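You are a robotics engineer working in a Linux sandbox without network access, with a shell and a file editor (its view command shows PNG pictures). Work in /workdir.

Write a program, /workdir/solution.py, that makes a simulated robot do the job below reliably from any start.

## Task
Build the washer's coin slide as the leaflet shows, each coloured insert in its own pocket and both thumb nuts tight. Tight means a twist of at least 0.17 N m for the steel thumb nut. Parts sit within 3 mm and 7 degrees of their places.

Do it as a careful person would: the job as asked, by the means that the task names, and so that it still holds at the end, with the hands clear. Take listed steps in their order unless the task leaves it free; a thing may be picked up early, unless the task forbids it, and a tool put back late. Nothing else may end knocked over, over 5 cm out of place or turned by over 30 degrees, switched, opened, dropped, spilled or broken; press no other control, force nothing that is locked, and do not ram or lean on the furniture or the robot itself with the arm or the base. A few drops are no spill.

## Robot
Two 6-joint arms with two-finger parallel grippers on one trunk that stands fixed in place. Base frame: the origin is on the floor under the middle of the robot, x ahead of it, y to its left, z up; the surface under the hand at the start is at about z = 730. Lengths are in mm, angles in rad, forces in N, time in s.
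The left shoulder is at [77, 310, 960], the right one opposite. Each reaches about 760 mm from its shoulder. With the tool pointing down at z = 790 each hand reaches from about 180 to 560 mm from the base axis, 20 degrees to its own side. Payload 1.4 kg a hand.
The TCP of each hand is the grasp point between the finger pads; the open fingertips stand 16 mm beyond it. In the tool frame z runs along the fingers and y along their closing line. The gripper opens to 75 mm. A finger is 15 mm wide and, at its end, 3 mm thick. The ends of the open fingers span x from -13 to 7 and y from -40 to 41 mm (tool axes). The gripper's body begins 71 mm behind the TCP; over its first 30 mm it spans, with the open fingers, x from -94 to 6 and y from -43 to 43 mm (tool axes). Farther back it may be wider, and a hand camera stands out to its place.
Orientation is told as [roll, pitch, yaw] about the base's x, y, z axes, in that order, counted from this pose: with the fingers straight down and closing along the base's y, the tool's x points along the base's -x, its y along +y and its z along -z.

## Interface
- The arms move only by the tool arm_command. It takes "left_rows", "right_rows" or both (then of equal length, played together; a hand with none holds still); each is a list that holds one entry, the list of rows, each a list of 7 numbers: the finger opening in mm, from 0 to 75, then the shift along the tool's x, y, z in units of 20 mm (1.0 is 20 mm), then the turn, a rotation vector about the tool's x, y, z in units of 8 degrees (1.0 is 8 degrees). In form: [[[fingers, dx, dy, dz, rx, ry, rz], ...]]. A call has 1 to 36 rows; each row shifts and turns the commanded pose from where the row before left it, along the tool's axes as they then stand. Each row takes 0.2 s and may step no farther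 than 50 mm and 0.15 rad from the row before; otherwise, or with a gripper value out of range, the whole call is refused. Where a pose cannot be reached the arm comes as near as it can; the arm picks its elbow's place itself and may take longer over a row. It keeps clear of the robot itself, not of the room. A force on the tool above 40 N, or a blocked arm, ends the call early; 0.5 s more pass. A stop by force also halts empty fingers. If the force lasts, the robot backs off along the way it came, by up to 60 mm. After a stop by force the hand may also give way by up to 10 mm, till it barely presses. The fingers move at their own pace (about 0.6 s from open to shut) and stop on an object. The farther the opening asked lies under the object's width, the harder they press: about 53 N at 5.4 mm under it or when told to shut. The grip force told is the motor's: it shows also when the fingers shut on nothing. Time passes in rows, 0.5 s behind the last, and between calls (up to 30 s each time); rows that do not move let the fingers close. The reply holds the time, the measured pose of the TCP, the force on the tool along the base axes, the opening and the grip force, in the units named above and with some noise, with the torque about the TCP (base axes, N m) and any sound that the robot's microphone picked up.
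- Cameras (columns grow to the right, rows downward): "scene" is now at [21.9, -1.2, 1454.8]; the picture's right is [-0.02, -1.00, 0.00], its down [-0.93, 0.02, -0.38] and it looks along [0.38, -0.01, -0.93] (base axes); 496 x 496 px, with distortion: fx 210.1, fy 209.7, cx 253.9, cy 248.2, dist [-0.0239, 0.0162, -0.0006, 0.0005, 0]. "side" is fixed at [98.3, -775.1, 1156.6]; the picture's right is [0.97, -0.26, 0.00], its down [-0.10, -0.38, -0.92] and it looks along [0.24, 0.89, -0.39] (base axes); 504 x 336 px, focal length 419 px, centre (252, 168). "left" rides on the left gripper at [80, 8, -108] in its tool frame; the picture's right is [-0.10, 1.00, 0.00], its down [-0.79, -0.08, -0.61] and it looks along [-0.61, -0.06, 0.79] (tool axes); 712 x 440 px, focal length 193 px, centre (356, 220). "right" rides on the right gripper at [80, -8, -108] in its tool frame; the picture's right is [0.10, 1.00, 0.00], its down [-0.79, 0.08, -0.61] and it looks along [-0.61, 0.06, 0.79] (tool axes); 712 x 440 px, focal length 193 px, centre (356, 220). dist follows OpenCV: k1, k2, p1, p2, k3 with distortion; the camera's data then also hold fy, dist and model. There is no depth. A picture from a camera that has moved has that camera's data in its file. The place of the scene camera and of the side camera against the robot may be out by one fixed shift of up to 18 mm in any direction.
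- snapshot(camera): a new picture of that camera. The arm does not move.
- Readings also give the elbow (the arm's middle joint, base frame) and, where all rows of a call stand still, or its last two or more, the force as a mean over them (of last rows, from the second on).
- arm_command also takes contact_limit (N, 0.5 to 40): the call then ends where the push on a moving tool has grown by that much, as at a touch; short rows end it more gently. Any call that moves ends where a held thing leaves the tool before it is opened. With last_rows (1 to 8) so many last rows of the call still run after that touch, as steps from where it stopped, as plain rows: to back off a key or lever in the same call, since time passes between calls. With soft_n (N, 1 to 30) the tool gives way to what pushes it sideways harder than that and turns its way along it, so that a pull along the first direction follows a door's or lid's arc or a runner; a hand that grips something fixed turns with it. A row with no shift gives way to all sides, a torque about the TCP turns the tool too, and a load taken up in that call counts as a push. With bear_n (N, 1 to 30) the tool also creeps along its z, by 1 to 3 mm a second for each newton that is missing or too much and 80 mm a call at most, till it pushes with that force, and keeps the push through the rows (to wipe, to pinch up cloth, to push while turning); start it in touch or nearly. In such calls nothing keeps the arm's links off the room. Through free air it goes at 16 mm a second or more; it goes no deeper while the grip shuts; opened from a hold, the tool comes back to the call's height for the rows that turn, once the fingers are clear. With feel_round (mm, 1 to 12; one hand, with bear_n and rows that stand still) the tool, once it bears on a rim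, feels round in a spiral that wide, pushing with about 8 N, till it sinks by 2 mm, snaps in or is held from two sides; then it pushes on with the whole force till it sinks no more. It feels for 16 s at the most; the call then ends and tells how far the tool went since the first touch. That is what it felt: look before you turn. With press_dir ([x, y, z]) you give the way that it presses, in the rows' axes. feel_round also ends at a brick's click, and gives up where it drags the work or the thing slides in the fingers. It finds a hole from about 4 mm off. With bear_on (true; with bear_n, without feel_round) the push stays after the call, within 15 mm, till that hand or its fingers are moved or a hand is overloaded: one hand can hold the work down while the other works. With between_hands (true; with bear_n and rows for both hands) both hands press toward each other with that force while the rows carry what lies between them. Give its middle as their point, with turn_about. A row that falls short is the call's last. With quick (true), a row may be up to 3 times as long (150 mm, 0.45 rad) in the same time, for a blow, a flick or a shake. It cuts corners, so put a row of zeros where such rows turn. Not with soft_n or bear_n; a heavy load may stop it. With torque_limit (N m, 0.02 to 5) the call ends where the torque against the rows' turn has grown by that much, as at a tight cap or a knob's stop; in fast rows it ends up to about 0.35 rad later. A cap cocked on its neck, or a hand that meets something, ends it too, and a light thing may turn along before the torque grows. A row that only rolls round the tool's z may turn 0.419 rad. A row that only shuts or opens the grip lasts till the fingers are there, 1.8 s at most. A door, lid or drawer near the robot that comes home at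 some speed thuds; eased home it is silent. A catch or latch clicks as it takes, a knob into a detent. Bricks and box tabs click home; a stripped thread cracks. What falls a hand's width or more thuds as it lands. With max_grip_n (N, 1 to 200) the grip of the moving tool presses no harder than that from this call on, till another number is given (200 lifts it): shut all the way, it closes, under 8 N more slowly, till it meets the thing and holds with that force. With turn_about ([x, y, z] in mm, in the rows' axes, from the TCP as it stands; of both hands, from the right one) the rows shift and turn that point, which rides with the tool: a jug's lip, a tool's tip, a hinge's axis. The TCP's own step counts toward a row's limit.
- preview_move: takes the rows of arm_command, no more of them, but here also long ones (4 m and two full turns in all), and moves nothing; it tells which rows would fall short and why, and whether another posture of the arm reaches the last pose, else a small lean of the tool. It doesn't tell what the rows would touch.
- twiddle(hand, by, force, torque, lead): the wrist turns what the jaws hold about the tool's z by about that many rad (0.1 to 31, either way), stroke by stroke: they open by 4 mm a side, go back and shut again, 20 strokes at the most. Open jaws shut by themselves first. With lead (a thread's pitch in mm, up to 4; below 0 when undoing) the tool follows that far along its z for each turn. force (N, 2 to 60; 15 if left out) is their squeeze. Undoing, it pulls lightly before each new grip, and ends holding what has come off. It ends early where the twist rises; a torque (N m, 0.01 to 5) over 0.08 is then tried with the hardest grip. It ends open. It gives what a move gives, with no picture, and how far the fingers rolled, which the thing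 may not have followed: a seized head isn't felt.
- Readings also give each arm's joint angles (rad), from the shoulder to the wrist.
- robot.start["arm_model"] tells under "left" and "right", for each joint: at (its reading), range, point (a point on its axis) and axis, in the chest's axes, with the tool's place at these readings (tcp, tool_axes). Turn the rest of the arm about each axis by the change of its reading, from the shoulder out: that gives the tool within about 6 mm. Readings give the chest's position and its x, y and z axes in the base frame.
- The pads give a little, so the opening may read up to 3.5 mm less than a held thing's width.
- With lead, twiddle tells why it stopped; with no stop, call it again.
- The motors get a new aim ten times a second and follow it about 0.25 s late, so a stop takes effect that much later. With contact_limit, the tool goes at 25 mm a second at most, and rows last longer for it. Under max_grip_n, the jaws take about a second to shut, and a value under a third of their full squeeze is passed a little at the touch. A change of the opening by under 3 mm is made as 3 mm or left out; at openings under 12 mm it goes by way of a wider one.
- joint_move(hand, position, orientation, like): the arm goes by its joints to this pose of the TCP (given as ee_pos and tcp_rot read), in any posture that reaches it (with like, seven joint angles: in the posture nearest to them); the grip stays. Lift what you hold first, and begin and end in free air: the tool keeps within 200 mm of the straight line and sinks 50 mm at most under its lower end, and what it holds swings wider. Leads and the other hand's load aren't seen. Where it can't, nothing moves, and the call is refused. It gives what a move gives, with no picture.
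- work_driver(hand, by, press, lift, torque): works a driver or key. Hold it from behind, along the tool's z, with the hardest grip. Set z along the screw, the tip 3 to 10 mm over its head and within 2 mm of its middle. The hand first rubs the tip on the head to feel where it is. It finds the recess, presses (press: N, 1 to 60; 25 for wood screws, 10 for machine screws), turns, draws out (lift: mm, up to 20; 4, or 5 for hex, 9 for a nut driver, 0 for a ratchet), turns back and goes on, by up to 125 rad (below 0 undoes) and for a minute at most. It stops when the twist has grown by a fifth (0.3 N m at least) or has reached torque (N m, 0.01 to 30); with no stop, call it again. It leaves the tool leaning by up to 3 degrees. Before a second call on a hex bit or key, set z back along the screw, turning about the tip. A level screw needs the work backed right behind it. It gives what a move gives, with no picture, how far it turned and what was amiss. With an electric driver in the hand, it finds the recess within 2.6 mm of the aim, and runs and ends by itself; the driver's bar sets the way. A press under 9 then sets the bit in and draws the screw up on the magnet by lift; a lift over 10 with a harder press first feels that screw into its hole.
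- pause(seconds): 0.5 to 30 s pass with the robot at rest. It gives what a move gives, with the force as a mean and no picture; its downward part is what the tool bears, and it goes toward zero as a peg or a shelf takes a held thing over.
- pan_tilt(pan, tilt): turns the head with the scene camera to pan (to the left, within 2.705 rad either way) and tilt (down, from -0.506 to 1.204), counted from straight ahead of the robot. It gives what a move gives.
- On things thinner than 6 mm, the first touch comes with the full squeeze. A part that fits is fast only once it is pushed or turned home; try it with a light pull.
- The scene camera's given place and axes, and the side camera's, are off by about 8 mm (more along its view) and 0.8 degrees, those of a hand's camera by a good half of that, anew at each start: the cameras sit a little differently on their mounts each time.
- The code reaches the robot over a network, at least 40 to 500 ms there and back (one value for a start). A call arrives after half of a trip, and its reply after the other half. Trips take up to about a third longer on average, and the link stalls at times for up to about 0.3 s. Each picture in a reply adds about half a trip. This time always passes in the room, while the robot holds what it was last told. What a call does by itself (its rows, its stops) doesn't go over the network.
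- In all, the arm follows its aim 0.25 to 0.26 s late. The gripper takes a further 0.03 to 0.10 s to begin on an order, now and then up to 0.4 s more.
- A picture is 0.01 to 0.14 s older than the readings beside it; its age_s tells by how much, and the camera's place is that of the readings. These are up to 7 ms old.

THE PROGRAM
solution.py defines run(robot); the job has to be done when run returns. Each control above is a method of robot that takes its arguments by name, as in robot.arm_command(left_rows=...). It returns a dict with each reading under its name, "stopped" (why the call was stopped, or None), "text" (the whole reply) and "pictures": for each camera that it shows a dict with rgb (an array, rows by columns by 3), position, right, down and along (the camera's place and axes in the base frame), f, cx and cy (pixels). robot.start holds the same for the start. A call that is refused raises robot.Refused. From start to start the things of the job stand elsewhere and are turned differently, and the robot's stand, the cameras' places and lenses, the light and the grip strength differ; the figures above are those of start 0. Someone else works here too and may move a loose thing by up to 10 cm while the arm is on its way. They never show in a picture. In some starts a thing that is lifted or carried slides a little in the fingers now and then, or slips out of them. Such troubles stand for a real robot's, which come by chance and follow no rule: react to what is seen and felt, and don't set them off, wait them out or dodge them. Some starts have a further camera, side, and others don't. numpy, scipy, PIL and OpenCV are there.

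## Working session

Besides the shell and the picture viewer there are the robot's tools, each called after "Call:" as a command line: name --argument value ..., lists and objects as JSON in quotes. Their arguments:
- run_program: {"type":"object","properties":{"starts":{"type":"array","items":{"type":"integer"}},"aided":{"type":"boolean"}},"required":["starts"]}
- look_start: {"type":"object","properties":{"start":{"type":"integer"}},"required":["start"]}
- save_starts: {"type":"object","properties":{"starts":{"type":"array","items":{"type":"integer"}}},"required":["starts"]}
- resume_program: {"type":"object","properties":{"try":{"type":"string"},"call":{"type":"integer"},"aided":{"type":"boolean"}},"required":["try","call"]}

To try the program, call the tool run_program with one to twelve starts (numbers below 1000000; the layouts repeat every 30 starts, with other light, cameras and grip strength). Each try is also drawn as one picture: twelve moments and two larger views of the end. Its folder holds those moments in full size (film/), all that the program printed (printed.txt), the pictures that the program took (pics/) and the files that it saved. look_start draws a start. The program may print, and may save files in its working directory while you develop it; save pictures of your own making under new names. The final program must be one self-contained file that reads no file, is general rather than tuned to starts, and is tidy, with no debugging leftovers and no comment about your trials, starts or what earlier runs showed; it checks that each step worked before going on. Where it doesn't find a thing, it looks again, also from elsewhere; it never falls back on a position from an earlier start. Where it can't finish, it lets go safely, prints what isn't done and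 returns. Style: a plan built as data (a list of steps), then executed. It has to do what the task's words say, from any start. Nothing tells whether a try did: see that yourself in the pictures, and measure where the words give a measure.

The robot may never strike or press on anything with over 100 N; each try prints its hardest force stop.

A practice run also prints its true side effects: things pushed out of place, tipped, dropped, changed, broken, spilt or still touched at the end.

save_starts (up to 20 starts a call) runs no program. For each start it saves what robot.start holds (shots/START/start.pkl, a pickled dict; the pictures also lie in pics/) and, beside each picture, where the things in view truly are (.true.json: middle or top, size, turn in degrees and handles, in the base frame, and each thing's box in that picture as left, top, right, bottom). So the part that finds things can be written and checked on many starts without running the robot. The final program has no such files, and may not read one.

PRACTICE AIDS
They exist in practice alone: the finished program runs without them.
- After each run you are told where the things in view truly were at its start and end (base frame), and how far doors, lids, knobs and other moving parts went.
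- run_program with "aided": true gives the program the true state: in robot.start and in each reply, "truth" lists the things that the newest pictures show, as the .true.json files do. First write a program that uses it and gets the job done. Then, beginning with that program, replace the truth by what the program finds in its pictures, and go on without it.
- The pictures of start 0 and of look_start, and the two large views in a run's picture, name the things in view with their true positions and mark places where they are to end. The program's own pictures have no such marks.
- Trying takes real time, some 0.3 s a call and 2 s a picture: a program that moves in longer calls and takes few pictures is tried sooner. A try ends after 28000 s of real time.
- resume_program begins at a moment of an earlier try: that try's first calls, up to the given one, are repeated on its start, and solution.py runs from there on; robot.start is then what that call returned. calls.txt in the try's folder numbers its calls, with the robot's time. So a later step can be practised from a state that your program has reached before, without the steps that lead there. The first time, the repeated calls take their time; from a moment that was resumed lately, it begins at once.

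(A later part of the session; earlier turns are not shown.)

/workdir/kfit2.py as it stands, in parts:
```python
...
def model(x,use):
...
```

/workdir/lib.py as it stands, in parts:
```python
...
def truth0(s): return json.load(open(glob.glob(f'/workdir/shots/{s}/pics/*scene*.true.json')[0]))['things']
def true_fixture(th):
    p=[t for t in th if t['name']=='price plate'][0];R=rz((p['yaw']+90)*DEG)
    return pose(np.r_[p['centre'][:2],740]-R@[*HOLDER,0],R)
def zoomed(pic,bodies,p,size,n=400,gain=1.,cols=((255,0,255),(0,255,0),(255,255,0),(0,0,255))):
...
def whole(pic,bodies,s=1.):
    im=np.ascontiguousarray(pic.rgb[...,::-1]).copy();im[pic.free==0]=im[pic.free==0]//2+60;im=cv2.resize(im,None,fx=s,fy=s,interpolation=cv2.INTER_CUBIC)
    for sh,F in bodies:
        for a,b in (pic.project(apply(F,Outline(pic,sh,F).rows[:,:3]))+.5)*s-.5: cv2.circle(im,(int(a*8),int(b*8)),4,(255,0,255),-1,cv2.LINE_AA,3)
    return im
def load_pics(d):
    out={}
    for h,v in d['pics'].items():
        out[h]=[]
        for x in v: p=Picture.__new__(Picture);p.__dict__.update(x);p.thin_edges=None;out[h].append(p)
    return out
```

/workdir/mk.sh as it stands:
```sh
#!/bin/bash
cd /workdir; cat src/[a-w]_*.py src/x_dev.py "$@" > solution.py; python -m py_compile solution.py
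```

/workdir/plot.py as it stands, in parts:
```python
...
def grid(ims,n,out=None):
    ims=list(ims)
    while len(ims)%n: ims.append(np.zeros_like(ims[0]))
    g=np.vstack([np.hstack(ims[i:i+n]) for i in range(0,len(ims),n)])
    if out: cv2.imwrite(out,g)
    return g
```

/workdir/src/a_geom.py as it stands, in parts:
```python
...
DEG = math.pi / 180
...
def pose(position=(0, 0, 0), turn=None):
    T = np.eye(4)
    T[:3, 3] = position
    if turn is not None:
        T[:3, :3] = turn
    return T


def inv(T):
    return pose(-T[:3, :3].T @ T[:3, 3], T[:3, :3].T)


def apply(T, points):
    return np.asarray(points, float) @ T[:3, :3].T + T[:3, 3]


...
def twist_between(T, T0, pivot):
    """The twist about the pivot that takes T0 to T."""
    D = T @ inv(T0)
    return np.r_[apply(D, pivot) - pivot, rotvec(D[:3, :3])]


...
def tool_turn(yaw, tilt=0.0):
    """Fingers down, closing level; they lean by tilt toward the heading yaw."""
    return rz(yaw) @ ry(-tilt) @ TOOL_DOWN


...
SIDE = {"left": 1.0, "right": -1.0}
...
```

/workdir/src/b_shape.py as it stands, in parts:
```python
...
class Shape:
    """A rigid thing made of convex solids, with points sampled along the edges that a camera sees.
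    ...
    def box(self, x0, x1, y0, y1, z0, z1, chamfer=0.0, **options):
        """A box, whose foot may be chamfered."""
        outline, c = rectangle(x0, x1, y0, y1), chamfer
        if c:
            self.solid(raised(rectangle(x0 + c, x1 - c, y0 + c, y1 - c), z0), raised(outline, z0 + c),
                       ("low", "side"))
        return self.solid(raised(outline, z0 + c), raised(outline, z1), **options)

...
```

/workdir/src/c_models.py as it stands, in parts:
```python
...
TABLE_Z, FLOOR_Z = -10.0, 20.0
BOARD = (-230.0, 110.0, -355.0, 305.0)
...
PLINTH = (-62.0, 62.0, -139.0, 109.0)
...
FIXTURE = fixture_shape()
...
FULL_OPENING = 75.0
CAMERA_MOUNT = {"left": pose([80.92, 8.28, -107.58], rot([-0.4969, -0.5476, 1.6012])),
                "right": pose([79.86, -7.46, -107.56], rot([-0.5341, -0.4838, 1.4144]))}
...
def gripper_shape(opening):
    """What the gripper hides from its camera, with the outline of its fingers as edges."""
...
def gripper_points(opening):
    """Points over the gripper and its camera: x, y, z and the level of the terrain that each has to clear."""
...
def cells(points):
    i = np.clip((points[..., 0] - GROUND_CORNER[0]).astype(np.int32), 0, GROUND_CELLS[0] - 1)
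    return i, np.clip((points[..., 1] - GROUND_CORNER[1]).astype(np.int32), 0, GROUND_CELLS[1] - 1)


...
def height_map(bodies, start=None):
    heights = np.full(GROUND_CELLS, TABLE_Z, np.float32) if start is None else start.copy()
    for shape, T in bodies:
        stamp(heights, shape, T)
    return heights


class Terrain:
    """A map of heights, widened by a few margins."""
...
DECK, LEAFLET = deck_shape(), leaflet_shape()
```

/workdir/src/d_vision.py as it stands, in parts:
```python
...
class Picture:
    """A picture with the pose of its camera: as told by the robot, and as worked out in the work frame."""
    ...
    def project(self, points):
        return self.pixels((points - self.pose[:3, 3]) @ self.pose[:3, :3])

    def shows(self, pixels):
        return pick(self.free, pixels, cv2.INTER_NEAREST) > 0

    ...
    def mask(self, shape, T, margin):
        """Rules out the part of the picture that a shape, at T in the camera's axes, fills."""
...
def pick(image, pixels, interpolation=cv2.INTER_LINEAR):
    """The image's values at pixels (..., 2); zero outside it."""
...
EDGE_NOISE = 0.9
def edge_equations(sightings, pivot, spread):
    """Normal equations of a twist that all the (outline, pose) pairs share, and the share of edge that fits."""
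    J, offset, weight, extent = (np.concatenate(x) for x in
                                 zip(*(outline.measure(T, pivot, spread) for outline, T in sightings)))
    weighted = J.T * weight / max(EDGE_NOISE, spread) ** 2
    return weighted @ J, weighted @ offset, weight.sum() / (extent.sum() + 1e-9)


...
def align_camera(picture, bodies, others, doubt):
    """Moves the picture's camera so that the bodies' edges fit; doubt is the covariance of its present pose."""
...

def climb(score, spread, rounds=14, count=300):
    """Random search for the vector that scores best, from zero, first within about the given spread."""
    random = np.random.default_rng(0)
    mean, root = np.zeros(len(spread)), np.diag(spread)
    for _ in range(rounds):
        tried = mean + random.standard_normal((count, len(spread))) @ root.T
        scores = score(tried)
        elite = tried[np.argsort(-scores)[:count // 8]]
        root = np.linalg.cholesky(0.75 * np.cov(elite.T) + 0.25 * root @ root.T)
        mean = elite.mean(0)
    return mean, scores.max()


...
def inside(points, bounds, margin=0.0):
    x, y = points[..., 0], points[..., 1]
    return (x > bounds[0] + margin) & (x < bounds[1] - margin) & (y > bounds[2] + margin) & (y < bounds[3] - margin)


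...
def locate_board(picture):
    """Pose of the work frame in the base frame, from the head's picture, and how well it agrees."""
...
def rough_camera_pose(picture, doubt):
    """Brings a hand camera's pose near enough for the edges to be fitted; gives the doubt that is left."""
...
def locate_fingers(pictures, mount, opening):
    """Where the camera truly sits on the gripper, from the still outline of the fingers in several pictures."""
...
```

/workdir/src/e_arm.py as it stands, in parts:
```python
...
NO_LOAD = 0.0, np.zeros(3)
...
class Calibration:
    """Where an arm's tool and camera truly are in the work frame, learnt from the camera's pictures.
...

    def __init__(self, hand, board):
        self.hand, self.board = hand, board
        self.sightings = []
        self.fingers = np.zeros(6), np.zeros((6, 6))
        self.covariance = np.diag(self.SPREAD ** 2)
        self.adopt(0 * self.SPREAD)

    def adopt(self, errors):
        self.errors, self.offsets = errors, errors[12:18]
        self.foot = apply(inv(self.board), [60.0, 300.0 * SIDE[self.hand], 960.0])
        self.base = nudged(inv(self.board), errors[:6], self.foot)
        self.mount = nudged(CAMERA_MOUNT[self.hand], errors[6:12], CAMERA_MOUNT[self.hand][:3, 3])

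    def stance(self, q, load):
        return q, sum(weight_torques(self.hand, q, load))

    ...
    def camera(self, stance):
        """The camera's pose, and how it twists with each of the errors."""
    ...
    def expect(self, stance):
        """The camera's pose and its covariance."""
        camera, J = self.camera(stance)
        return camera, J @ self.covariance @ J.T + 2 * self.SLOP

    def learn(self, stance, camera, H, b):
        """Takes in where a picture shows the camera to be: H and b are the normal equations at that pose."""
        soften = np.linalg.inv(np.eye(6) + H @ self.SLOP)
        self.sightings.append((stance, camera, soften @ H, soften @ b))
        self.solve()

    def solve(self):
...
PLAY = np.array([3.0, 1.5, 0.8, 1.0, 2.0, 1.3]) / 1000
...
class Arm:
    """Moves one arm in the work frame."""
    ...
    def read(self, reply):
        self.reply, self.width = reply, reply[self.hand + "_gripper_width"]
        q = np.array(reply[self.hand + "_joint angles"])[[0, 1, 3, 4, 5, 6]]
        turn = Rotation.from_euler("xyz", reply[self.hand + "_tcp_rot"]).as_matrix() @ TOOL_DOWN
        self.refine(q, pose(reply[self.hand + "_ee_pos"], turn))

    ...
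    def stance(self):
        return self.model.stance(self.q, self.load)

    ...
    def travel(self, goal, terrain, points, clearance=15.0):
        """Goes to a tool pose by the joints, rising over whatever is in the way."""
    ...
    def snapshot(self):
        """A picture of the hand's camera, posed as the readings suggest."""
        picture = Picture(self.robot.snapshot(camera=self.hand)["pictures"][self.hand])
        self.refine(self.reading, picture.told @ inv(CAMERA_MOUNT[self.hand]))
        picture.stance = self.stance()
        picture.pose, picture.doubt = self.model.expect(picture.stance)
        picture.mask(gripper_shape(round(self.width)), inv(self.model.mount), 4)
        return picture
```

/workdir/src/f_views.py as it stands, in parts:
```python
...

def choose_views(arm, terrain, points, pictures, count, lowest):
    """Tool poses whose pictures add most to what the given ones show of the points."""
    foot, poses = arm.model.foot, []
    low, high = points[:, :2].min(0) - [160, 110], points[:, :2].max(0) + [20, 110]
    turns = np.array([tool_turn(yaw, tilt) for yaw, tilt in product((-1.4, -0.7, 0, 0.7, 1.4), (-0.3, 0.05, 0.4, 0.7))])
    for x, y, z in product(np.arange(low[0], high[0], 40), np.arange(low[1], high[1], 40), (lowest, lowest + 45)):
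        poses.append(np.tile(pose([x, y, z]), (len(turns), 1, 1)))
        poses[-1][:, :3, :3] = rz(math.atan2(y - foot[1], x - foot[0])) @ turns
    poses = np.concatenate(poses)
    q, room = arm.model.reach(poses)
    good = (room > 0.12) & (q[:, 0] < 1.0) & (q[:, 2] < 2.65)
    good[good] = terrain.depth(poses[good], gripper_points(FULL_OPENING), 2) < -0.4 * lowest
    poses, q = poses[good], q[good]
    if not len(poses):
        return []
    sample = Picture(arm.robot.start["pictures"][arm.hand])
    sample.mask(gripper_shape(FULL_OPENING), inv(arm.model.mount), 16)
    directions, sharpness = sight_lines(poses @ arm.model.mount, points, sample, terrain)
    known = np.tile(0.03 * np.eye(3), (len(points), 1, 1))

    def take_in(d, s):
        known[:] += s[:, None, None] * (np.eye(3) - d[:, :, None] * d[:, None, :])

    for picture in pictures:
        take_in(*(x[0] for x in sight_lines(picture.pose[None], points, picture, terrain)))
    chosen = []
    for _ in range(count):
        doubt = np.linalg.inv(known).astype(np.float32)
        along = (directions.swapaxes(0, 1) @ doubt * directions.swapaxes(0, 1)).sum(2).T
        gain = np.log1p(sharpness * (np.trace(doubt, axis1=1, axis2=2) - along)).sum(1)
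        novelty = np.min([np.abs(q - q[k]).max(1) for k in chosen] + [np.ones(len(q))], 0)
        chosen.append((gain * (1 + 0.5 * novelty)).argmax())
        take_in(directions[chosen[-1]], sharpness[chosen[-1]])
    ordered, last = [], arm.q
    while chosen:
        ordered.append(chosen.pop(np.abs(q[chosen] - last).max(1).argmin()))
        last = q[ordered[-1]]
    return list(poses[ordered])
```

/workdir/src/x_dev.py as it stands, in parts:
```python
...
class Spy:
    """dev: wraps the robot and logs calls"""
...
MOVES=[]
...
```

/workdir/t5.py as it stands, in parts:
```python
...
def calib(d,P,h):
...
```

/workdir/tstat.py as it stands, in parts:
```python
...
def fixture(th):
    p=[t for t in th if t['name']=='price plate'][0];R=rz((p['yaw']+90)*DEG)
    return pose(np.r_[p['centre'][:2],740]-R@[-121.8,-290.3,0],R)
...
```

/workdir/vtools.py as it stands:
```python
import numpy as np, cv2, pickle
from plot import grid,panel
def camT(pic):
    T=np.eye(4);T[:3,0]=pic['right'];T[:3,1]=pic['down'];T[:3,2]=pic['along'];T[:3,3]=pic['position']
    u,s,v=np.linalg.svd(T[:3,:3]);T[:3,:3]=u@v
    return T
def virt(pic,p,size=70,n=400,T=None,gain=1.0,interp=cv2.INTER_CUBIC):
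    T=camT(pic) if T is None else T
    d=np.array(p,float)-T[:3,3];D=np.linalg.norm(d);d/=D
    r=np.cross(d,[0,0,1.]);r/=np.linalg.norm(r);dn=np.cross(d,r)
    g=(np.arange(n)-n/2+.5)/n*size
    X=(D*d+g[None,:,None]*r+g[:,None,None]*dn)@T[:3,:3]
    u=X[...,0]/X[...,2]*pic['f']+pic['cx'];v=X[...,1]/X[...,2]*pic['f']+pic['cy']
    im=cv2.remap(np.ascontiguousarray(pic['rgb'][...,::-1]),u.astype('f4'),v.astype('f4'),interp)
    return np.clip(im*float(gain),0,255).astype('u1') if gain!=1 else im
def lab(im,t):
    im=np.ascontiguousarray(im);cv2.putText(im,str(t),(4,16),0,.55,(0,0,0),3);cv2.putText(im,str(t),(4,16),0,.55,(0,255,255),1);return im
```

View /workdir/start0/pics/000_right.png

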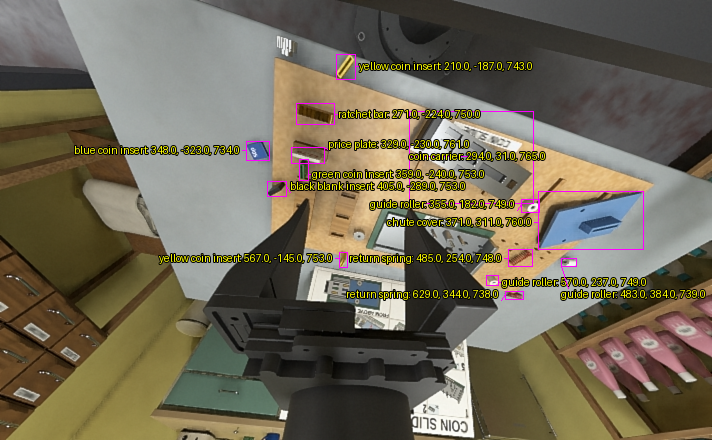

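View /workdir/start0/pics/000_scene.png

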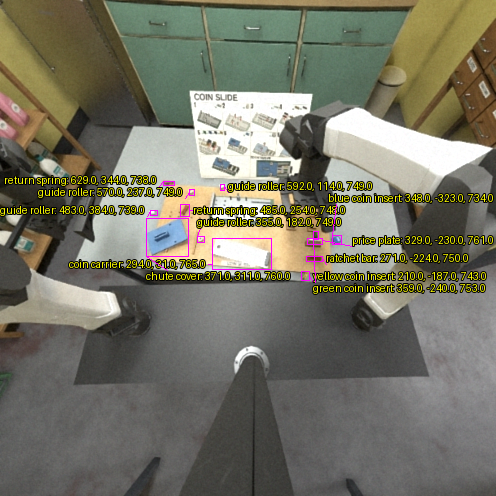

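```bash
cd /workdir && rm -f src/x1.py && cat > t15.py <<'EOF'
from lib import *
from t5 import calib
d=pickle.load(open('runs/013_start8/log.pkl','rb'));P=load_pics(d);t=time.time()
M={h:calib(d,P[h],h) for h in P};print(time.time()-t)
for h in P:
    print([round(p.fit,2) for p in P[h]])
    for p in P[h]:
        if p.fit<.3: p.pose=M[h].camera(p.stance)[0]
th=truth0(8);B=true_fixture(th);allp=P['left']+P['right'];ims=[]
for t in th:
    c=apply(inv(B),t['centre'])
    v=[p for p in allp if p.shows(p.project(c)[None])[0] and (c-p.pose[:3,3])@p.pose[:3,2]>0]
    v.sort(key=lambda p:np.linalg.norm(p.pose[:3,3]-c));print(t['name'],c,t['tilt'],len(v),[int(np.linalg.norm(p.pose[:3,3]-c)) for p in v[:6]])
    for p in v[:3]: ims.append(lab(zoomed(p,[],c,max(t['size'])*1.3+25,160),t['name'][:12]))
grid(ims,9,'v/a.png')
EOF
python t15.py
```

```text
8.080425024032593
[np.float64(0.62), np.float64(0.63), np.float64(0.41), np.float64(0.46), np.float64(0.39), np.float64(0.43), np.float64(0.44), np.float64(0.33), np.float64(0.46), np.float64(0.12), np.float64(0.39)]
[np.float64(0.69), np.float64(0.75), np.float64(0.69), np.float64(0.75), np.float64(0.78), np.float64(0.7), np.float64(0.73), np.float64(0.73), np.float64(0.74), np.float64(0.66), np.float64(0.73)]
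coin carrier [-155.8  -30.3   25. ] 0 16 [226, 227, 245, 256, 258, 287]
guide roller [ 69.2 251.7   9. ] 0 10 [286, 362, 391, 427, 486, 574]
guide roller [-243.8  133.7   -1. ] 0 14 [206, 269, 282, 345, 355, 362]
guide roller [ 47.2 179.7   9. ] 0 11 [338, 406, 420, 433, 453, 465]
guide roller [ 57.2 332.7  -1. ] 90 11 [226, 255, 305, 346, 390, 405]
return spring [-73.8 220.7   8. ] 0 12 [255, 285, 315, 319, 320, 325]
return spring [95.2 63.7  8. ] 0 16 [219, 322, 351, 435, 439, 451]
ratchet bar [-161.8 -367.3    7. ] 18 14 [234, 238, 244, 260, 261, 272]
yellow coin insert [-206.8  -98.3   13. ] 0 17 [184, 209, 225, 259, 288, 308]
black blank insert [-100.8 -116.3   13. ] 0 9 [260, 264, 289, 290, 307, 317]
blue coin insert [  15.2 -241.3   13. ] 0 12 [260, 315, 323, 323, 367, 373]
green coin insert [  -2.8 -346.3   13. ] 0 10 [204, 228, 237, 276, 338, 387]
black blank insert [-207.8 -330.3   13. ] 0 16 [207, 239, 249, 261, 297, 301]
yellow coin insert [  48.2 -335.3   13. ] 0 12 [213, 245, 259, 300, 383, 392]
chute cover [-206.8  246.7   19. ] 13 11 [205, 209, 252, 286, 287, 293]
price plate [-121.8 -290.3   21. ] 0 14 [235, 249, 255, 256, 269, 285]
```

View /workdir/v/a.png

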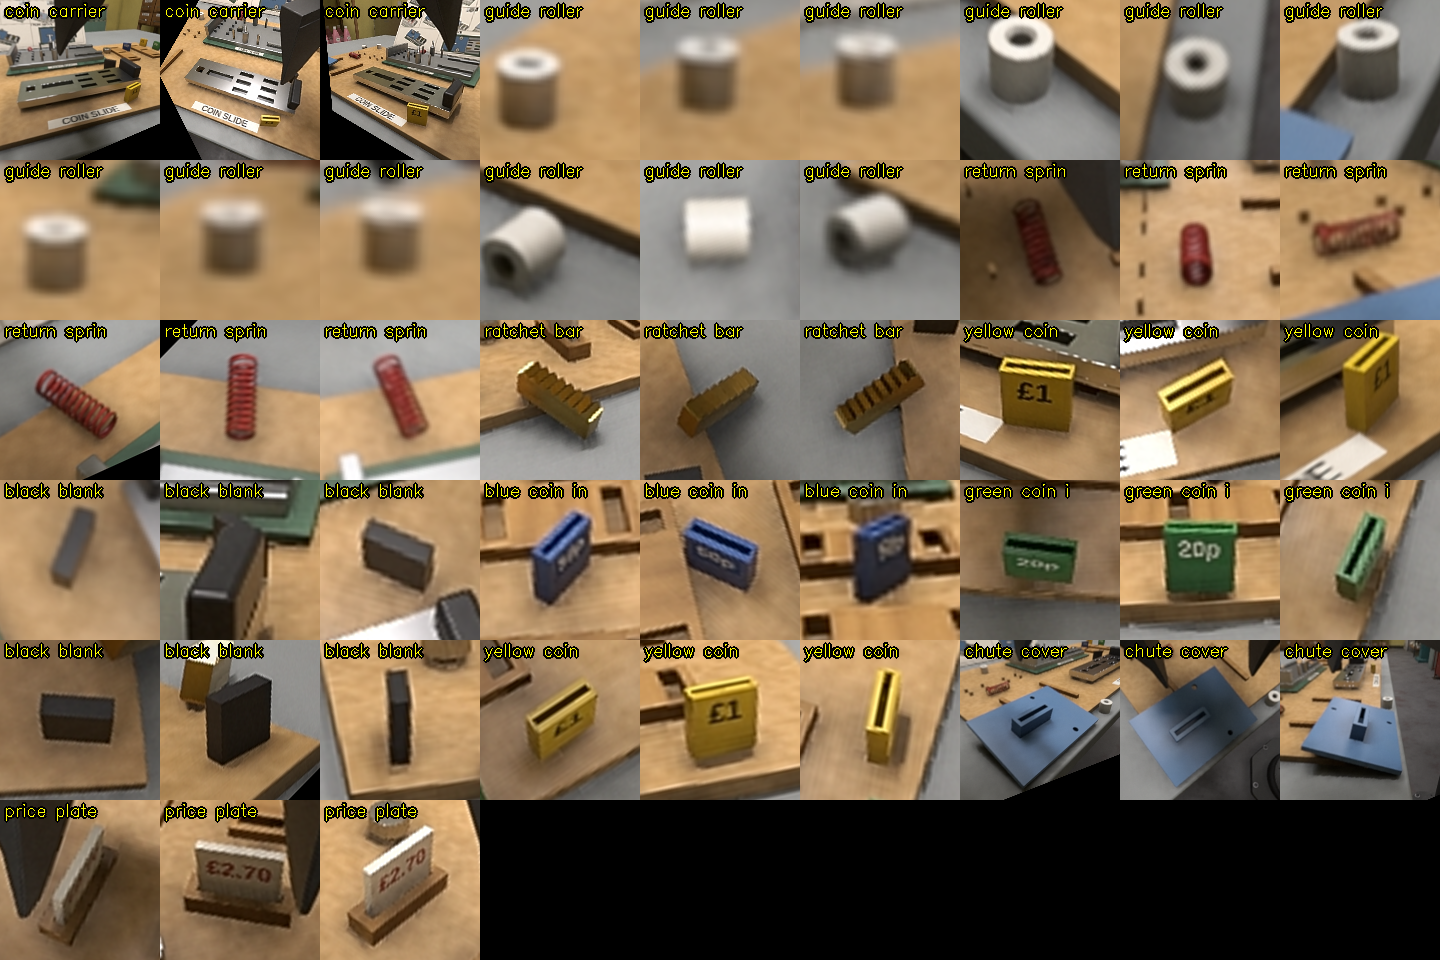

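```bash
cd /workdir && cat > t16.py <<'EOF'
from lib import *
from t5 import calib
os.makedirs('cal',exist_ok=True)
for run in sorted(glob.glob('runs/008*')+glob.glob('runs/009*')+glob.glob('runs/013*')):
    d=pickle.load(open(run+'/log.pkl','rb'));P=load_pics(d);s=int(run.split('start')[1])
    for h in P:
        for p in P[h]:
            if len(p.stance)==3: p.stance=(p.stance[0]-PLAY*p.stance[2],p.stance[1])
        m=calib(d,P[h],h);R=[]
        for p in P[h]:
            im=cv2.GaussianBlur(p.rgb.astype('f4'),(0,0),.7);gx,gy=(cv2.Sobel(im,-1,dx,1-dx,scale=.125) for dx in(1,0));g=np.sqrt((gx*gx+gy*gy).sum(2))[p.free>0]
            pts=np.array(list(product(np.arange(-220,100,10.),np.arange(-340,300,10.),[0.])));pts=pts[~inside(pts,PLINTH,-20)];px=p.project(pts);ok=p.shows(px)
            wood=np.median(pick(p.rgb,px[ok]),0) if ok.sum()>20 else np.zeros(3)
            R.append([*np.percentile(g,[25,50,90,97]),p.fit,*wood,p.rgb.mean()]);p.thin_edges=None
        R=np.array(R,float);print(s,h[0],np.median(R,0),'wood g range',R[:,6].min(),R[:,6].max(),'minfit',R[:,4].min().round(2))
EOF
python t16.py
```

```text
0 l [  0.98   1.72  23.95  62.1    0.68 231.   196.   149.   131.73] wood g range 0.0 219.0 minfit 0.48
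0 r [  0.78   1.46  22.81  53.04   0.68 200.   164.   115.   119.31] wood g range 0.0 179.0 minfit 0.63
12 l [  1.52   2.42  19.81  49.88   0.51 178.   163.   107.   115.23] wood g range 128.0 194.0 minfit 0.15
12 r [  0.7    1.45  21.15  51.25   0.72 189.   147.    96.   110.82] wood g range 0.0 161.0 minfit 0.18
21 l [  1.31   2.2   25.8   56.9    0.48 210.   181.   138.5  124.44] wood g range 146.5 215.0 minfit 0.42
21 r [  1.32   2.2   27.19  59.57   0.71 240.   193.   132.   138.3 ] wood g range 173.5 201.0 minfit 0.62
5 l [  1.27   2.15  25.88  59.39   0.53 173.   155.   118.   119.53] wood g range 0.0 187.0 minfit 0.17
5 r [  1.41   2.3   23.39  50.19   0.25 222.   175.   118.   136.55] wood g range 161.5 219.0 minfit 0.1
1 l [  0.72   1.36  18.57  46.11   0.53 144.5  142.   107.   107.23] wood g range 0.0 164.0 minfit 0.07
1 r [  0.67   1.37  16.16  34.53   0.38 175.   130.    87.    96.56] wood g range 0.0 163.0 minfit 0.13
2 l [  0.66   1.37  20.16  54.26   0.62 178.   158.   120.   116.17] wood g range 0.0 174.0 minfit 0.53
2 r [  0.68   1.57  21.92  56.86   0.71 196.   165.   123.   130.03] wood g range 135.5 189.0 minfit 0.59
3 l [  1.24   2.16  15.4   39.05   0.26 143.5  132.   108.    98.76] wood g range 109.0 155.0 minfit 0.09
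3 r [  1.43   2.3   18.3   47.86   0.7  142.   129.    93.    92.17] wood g range 96.0 143.0 minfit 0.51
4 l [  0.96   1.62  18.36  43.76   0.55 194.   165.5  115.   109.88] wood g range 126.0 180.5 minfit 0.45
4 r [  0.76   1.62  22.16  55.05   0.73 216.   169.   116.   113.26] wood g range 151.0 201.0 minfit 0.66
10 l [  1.57   2.49  20.03  44.22   0.57 160.   137.5   93.    92.29] wood g range 104.0 147.0 minfit 0.5
10 r [  1.49   2.41  20.64  47.02   0.7  188.   146.    98.5  100.99] wood g range 125.0 172.0 minfit 0.59
7 l [  0.7    1.19  18.91  42.31   0.64 156.   127.    85.    95.83] wood g range 0.0 149.0 minfit 0.54
7 r [  0.79   1.46  18.5   46.8    0.72 169.   132.    87.    93.88] wood g range 0.0 142.0 minfit 0.49
8 l [  0.65   1.35  17.74  37.62   0.43 167.   141.   102.    95.15] wood g range 100.5 166.0 minfit 0.12
8 r [  0.84   1.52  20.2   49.85   0.73 183.   146.   102.   104.07] wood g range 128.0 156.0 minfit 0.66
9 l [  0.92   1.55  14.12  31.45   0.46 141.   110.    81.    87.99] wood g range 85.0 134.0 minfit 0.37
9 r [  1.52   2.52  17.96  38.07   0.66 157.   122.    82.    97.88] wood g range 96.0 160.0 minfit 0.36
```

```bash
cd /workdir && cat > t17.py <<'EOF'
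from lib import *
from t5 import calib
d=pickle.load(open('runs/013_start8/log.pkl','rb'));P=load_pics(d)['left'];m=calib(d,P,'left')
print([(p.focal,p.centre,p.distortion) for p in P[:1]])
for p in P:
    r=twist_between(m.camera(p.stance)[0],p.pose,p.pose[:3,3]);print(round(p.fit,2),r[:3],r[3:]/DEG,p.pose[:3,3])
grid([lab(whole(P[k],[(FIXTURE,np.eye(4))],1.3),round(P[k].fit,2)) for k in (2,4,6,9)],2,'v/a.png')
EOF
python t17.py
```

```text
[(array([193., 193.]), array([355.5, 219.5]), None)]
0.62 [ 0.63  0.59 -0.01] [-0.14  0.01  0.01] [-87.01 105.77 305.48]
0.63 [-0.21 -2.42 -0.13] [-0.05  0.14 -0.02] [-61.84  36.99 288.78]
0.41 [-0.12 -0.1   0.53] [ 0.05 -0.01  0.05] [-74.79 -61.77 266.48]
0.46 [-1.51  0.65  1.96] [-0.05 -0.02  0.17] [-267.2   295.24  213.32]
0.39 [-0.07  0.7  -2.58] [-0.3  -0.37 -0.19] [-320.65  365.91  141.33]
0.43 [ 1.15 -0.   -0.98] [-0.04  0.05  0.03] [-230.2   469.21  136.06]
0.44 [ 0.3  -1.05 -0.59] [ 0.2   0.23 -0.15] [-151.44  511.35  133.45]
0.33 [ 2.9  -1.94  0.83] [-0.1   0.06  0.27] [-57.42 477.42 130.82]
0.46 [-0.36  1.22 -0.84] [-0.05  0.09 -0.18] [-39.3  330.78 235.79]
0.12 [ 0.05 -1.56  1.23] [-0.2  -0.26  0.06] [-11.8  153.41 177.11]
0.39 [ 1.28  0.62 -6.1 ] [ 0.3  -0.86 -0.1 ] [-338.59   25.7   147.21]
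```

View /workdir/v/a.png

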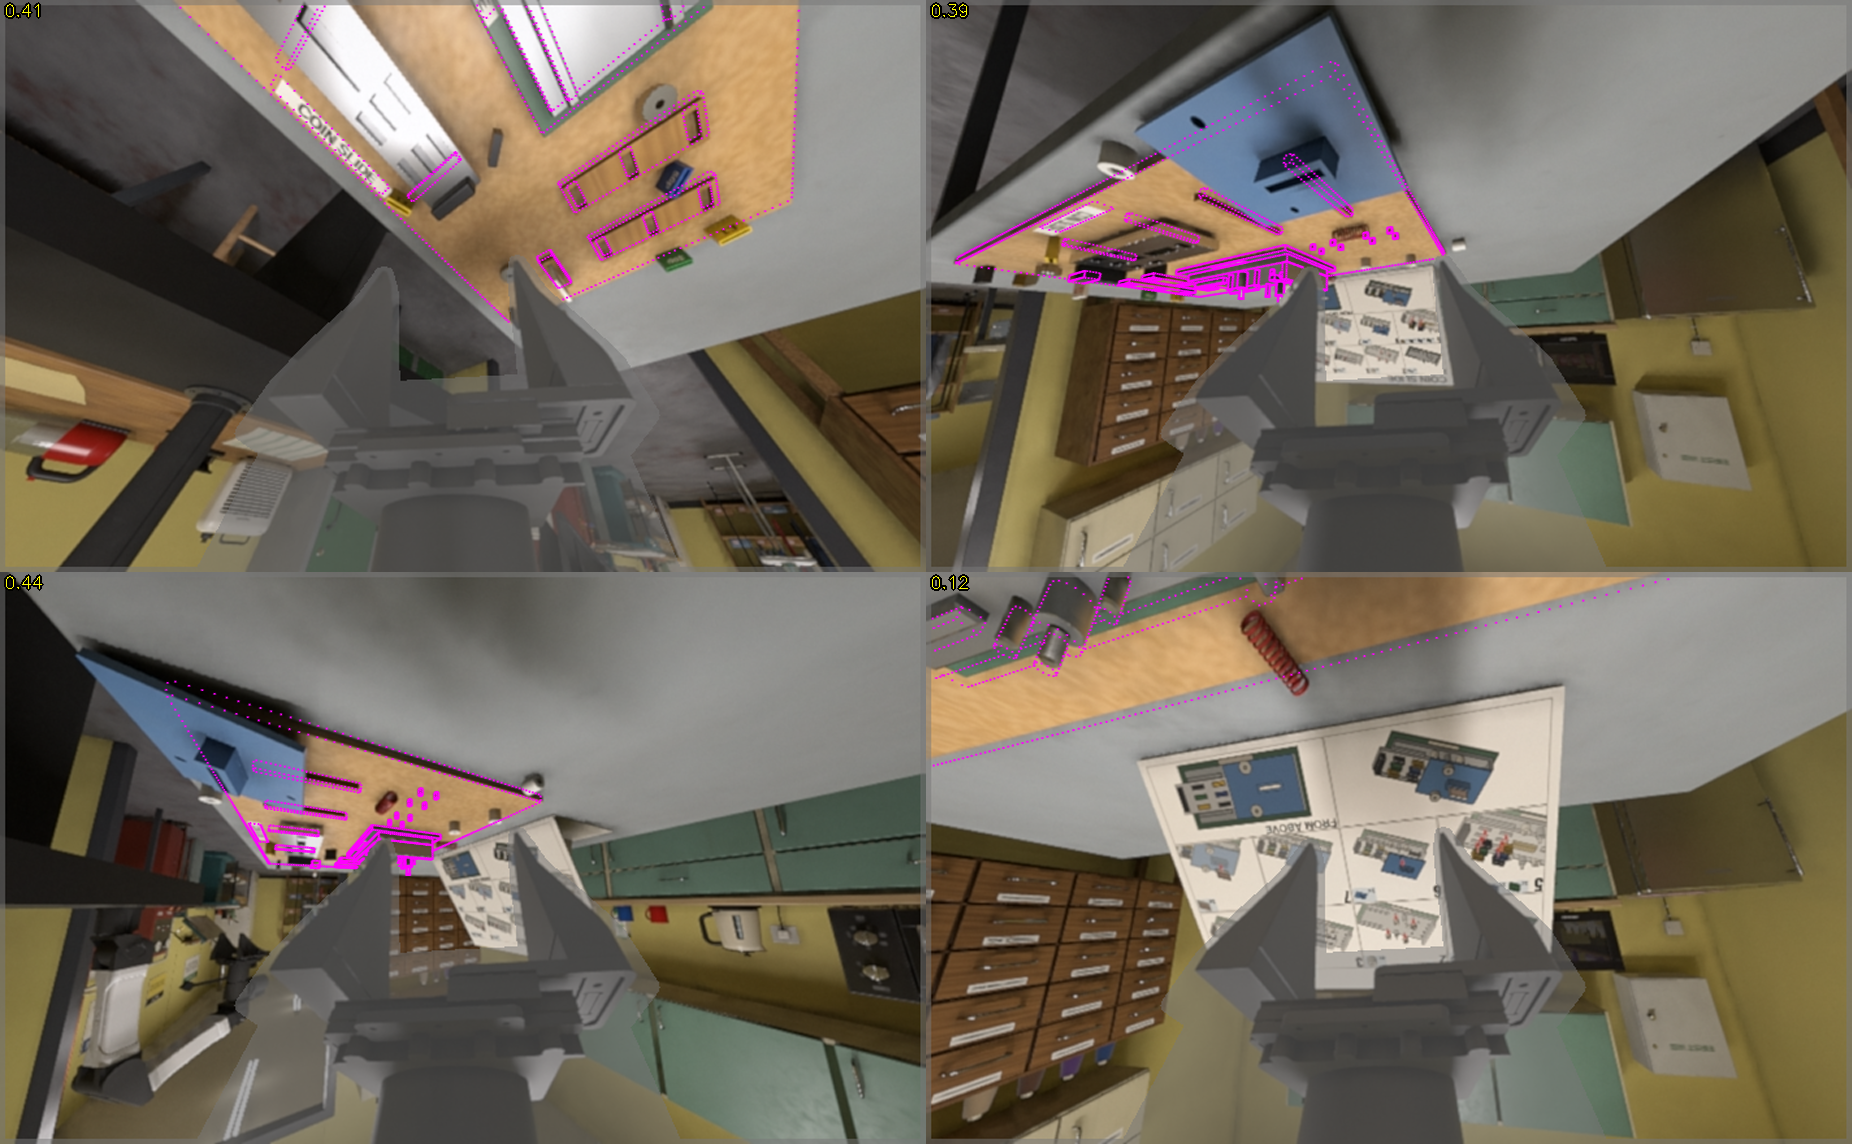

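```bash
cd /workdir && python - <<'EOF'
import re
s=open('src/f_views.py').read()
s=s.replace('''def choose_views(arm, terrain, points, pictures, count, lowest):
    """Tool poses whose pictures add most to what the given ones show of the points."""''','''def choose_views(arm, terrain, points, pictures, count, lowest):
    """Tool poses whose pictures add most to what the given ones show of the points.

    With no list of pictures, each view is to show all the points, well within its frame."""''')
s=s.replace('''    sample.mask(gripper_shape(FULL_OPENING), inv(arm.model.mount), 16)
''','''    sample.mask(gripper_shape(FULL_OPENING), inv(arm.model.mount), 40 if pictures is None else 16)
''')
s=s.replace('''    for picture in pictures:
        take_in''','''    for picture in pictures or []:
        take_in''')
s=s.replace('''        novelty = np.min([np.abs(q - q[k]).max(1) for k in chosen] + [np.ones(len(q))], 0)
        chosen.append((gain * (1 + 0.5 * novelty)).argmax())
        take_in(directions[chosen[-1]], sharpness[chosen[-1]])
''','''        novelty = np.min([np.linalg.norm(q - q[k], axis=1) for k in chosen] + [np.full(len(q), 1.5)], 0)
        chosen.append((gain * (novelty + (0.3 if pictures is None else 3))).argmax())
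        if pictures is not None:
            take_in(directions[chosen[-1]], sharpness[chosen[-1]])
''')
open('src/f_views.py','w').write(s)
s=open('src/d_vision.py').read()
s=s.replace("weighted = J.T * weight / max(EDGE_NOISE, spread) ** 2\n","weighted = J.T * weight / max(EDGE_NOISE, spread) ** 2 / (1 + weight.sum() / len(sightings) / 150)\n")
s=s.replace('''def climb(score, spread, rounds=14, count=300):
    """Random search for the vector that scores best, from zero, first within about the given spread."""
    random = np.random.default_rng(0)
''','''RANDOM = np.random.default_rng(0)


def climb(score, spread, rounds=14, count=300):
    """Random search for the vector that scores best, from zero, first within about the given spread."""
''').replace("mean + random.standard_normal","mean + RANDOM.standard_normal")
open('src/d_vision.py','w').write(s)
EOF
cat > src/h_bench.py <<'EOF'


# ---------------------------------------------------------------- what is known of the bench

class Unfinished(Exception):
    """The job can't go on."""


HOME = np.eye(4)
SCATTER = (-250.0, 170.0, -400.0, 370.0)
FIXTURE_HEIGHTS = height_map([(FIXTURE, HOME)])
UNEXPLORED = [(Shape(50.0).box(*SCATTER, 0, 45, edges=()), HOME)]
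UNEXPLORED += [(LEAFLET, pose([135, y, TABLE_Z])) for y in (-80, 80)]


def spots(bounds, step, height):
    """A grid of points at a height over the fixture."""
    points = np.array(list(product(np.arange(*bounds[:2], step), np.arange(*bounds[2:], step), [height])), float)
    points[:, 2] += FIXTURE_HEIGHTS[cells(points)]
    return points


class Bench:
    """The arms, the parts and the pictures of them, all in the work frame."""

    def __init__(self, robot):
        self.robot = robot
        self.arms = [Arm(robot, hand) for hand in SIDE]
        self.parts, self.pictures, self.obstacles = [], [], UNEXPLORED
        self.active = None

    def bodies(self, *left_out):
        return [(FIXTURE, HOME)] + [part.body() for part in self.parts if part.resting and part not in left_out]

    def terrain(self, *left_out):
        deck = (DECK, inv(self.arms[0].model.board))
        return Terrain(height_map(self.bodies(*left_out)[1:] + self.obstacles + [deck], FIXTURE_HEIGHTS))

    def park(self, arm):
        """Takes an arm out to its own side."""
        place = pose([230, 480 * SIDE[arm.hand], 960], tool_turn(0.8 * SIDE[arm.hand]))
        arm.travel(arm.model.base @ place, self.terrain(), gripper_points(FULL_OPENING), 40)
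        self.active = None

    def use(self, arm):
        """Only one arm is over the board at a time."""
        if self.active not in (None, arm):
            self.park(self.active)
        self.active = arm

    def find_board(self, data):
        board, agreement = locate_board(Picture(data))
        for arm in self.arms:
            arm.model = Calibration(arm.hand, board)
        return agreement

    def localise(self, arm, picture, caution=2.0):
        """Fits a picture's camera to the fixture, and lets the arm's calibration learn from it."""
        picture.pose, doubt = arm.model.expect(picture.stance)
        picture.mask(gripper_shape(picture.opening), inv(arm.model.mount), 4)
        H, b, picture.fit = align_camera(picture, [(FIXTURE, HOME)], self.bodies()[1:],
                                         rough_camera_pose(picture, caution * doubt))
        if picture.fit > 0.3:
            arm.model.learn(picture.stance, picture.pose, H, b)
        else:
            picture.pose = arm.model.expect(picture.stance)[0]
        picture.thin_edges = None

    def tour(self, arm, views):
        self.use(arm)
        terrain, pictures = self.terrain(), []
        for view in views:
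            arm.travel(view, terrain, gripper_points(FULL_OPENING), 30)
            pictures.append(arm.snapshot())
        return pictures

    def calibrate(self, arm):
        """Shows the fixture to an arm's camera from several postures."""
        features = np.vstack([spots(PLINTH, 35, 3), spots(BOARD, 110, 3)])
        pictures = []
        for lowest in (165, 190, 150):
            pictures += self.tour(arm, choose_views(arm, self.terrain(), features, None, 5, lowest))
            twist, H, _ = locate_fingers(pictures, CAMERA_MOUNT[arm.hand], FULL_OPENING)
            for _ in range(3):
                arm.model = Calibration(arm.hand, arm.model.board, (twist, H))
                for k in RANDOM.permutation(len(pictures)):
                    self.localise(arm, pictures[k], 3.0)
                if np.sort([picture.fit for picture in pictures])[len(pictures) // 4] > 0.45:
                    self.pictures += pictures
                    return
        raise Unfinished("the %s hand's camera did not recognise the housing" % arm.hand)

    def explore(self):
        """Finds the board, calibrates the arms and takes pictures of all the places where parts may lie."""
        self.find_board(self.robot.start["pictures"]["scene"])
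        for arm in self.arms:
            self.park(arm)
        self.find_board(self.robot.snapshot(camera="scene")["pictures"]["scene"])
        for arm in self.arms:
            self.calibrate(arm)
            points = spots(SCATTER, 30, 12)
            points = points[points[:, 1] * SIDE[arm.hand] > -60]
            for picture in self.tour(arm, choose_views(arm, self.terrain(), points, self.pictures, 7, 105)):
                self.localise(arm, picture)
                self.pictures.append(picture)
EOF
python - <<'EOF'
s=open('/workdir/src/e_arm.py').read()
s=s.replace('''    def __init__(self, hand, board):
        self.hand, self.board = hand, board
        self.sightings = []
        self.fingers = np.zeros(6), np.zeros((6, 6))
        self.covariance = np.diag(self.SPREAD ** 2)
        self.adopt(0 * self.SPREAD)
''','''    FINGER_SLOP = np.diag(np.r_[[1.0] * 3, [0.003] * 3] ** 2)

    def __init__(self, hand, board, fingers=(np.zeros(6), np.zeros((6, 6)))):
        self.hand, self.board = hand, board
        self.sightings = []
        self.fingers = fingers[0], np.linalg.solve(np.eye(6) + fingers[1] @ self.FINGER_SLOP, fingers[1])
        self.adopt(0 * self.SPREAD)
        self.solve()
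''').replace("** 2)\n\n    FINGER_SLOP","** 2)\n    FINGER_SLOP")
s=s.replace('''        picture.stance = self.stance()
        picture.pose, picture.doubt = self.model.expect(picture.stance)
        picture.mask(gripper_shape(round(self.width)), inv(self.model.mount), 4)
        return picture''','''        picture.hand, picture.stance, picture.opening = self.hand, self.stance(), round(self.width)
        return picture''')
open('/workdir/src/e_arm.py','w').write(s)
EOF
cat > exp_survey.py <<'EOF'

def run(robot):
    robot=Spy(robot);t0=time.process_time()
    b=Bench(robot)
    try: b.explore();b.park(b.active)
    except Unfinished as e: print('UNFINISHED',e)
    for p in b.pictures: p.__dict__.pop('tints',None)
    out=dict(B=b.arms[0].model.board,pics=[p.__dict__ for p in b.pictures],models=[a.model.__dict__ for a in b.arms],moves=MOVES)
    pickle.dump(out,open('log.pkl','wb'))
    for h in SIDE: print(h,' '.join('%.2f'%p.fit for p in b.pictures if p.hand==h))
    print('cpu',round(time.process_time()-t0))
EOF
cat >> lib.py <<'EOF'
def load_bench(run):
    d=pickle.load(open(f'/workdir/runs/{run}/log.pkl','rb'));b=Bench.__new__(Bench);b.parts=[];b.obstacles=UNEXPLORED;b.active=None;b.pictures=[];b.arms=[]
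    for x in d['pics']: p=Picture.__new__(Picture);p.__dict__.update(x);b.pictures.append(p)
    for x in d['models']:
        m=Calibration.__new__(Calibration);m.__dict__.update(x);a=Arm.__new__(Arm);a.model=m;a.hand=m.hand;a.load=NO_LOAD;a.q=np.array([.3,0,1.7,1.2,1.5,0]);b.arms.append(a)
    return b
EOF
./mk.sh exp_survey.py; df -h . | tail -1; du -sh runs
```

```text
/dev/vda        252G  2.4G   79G   3% /
753M	runs
```

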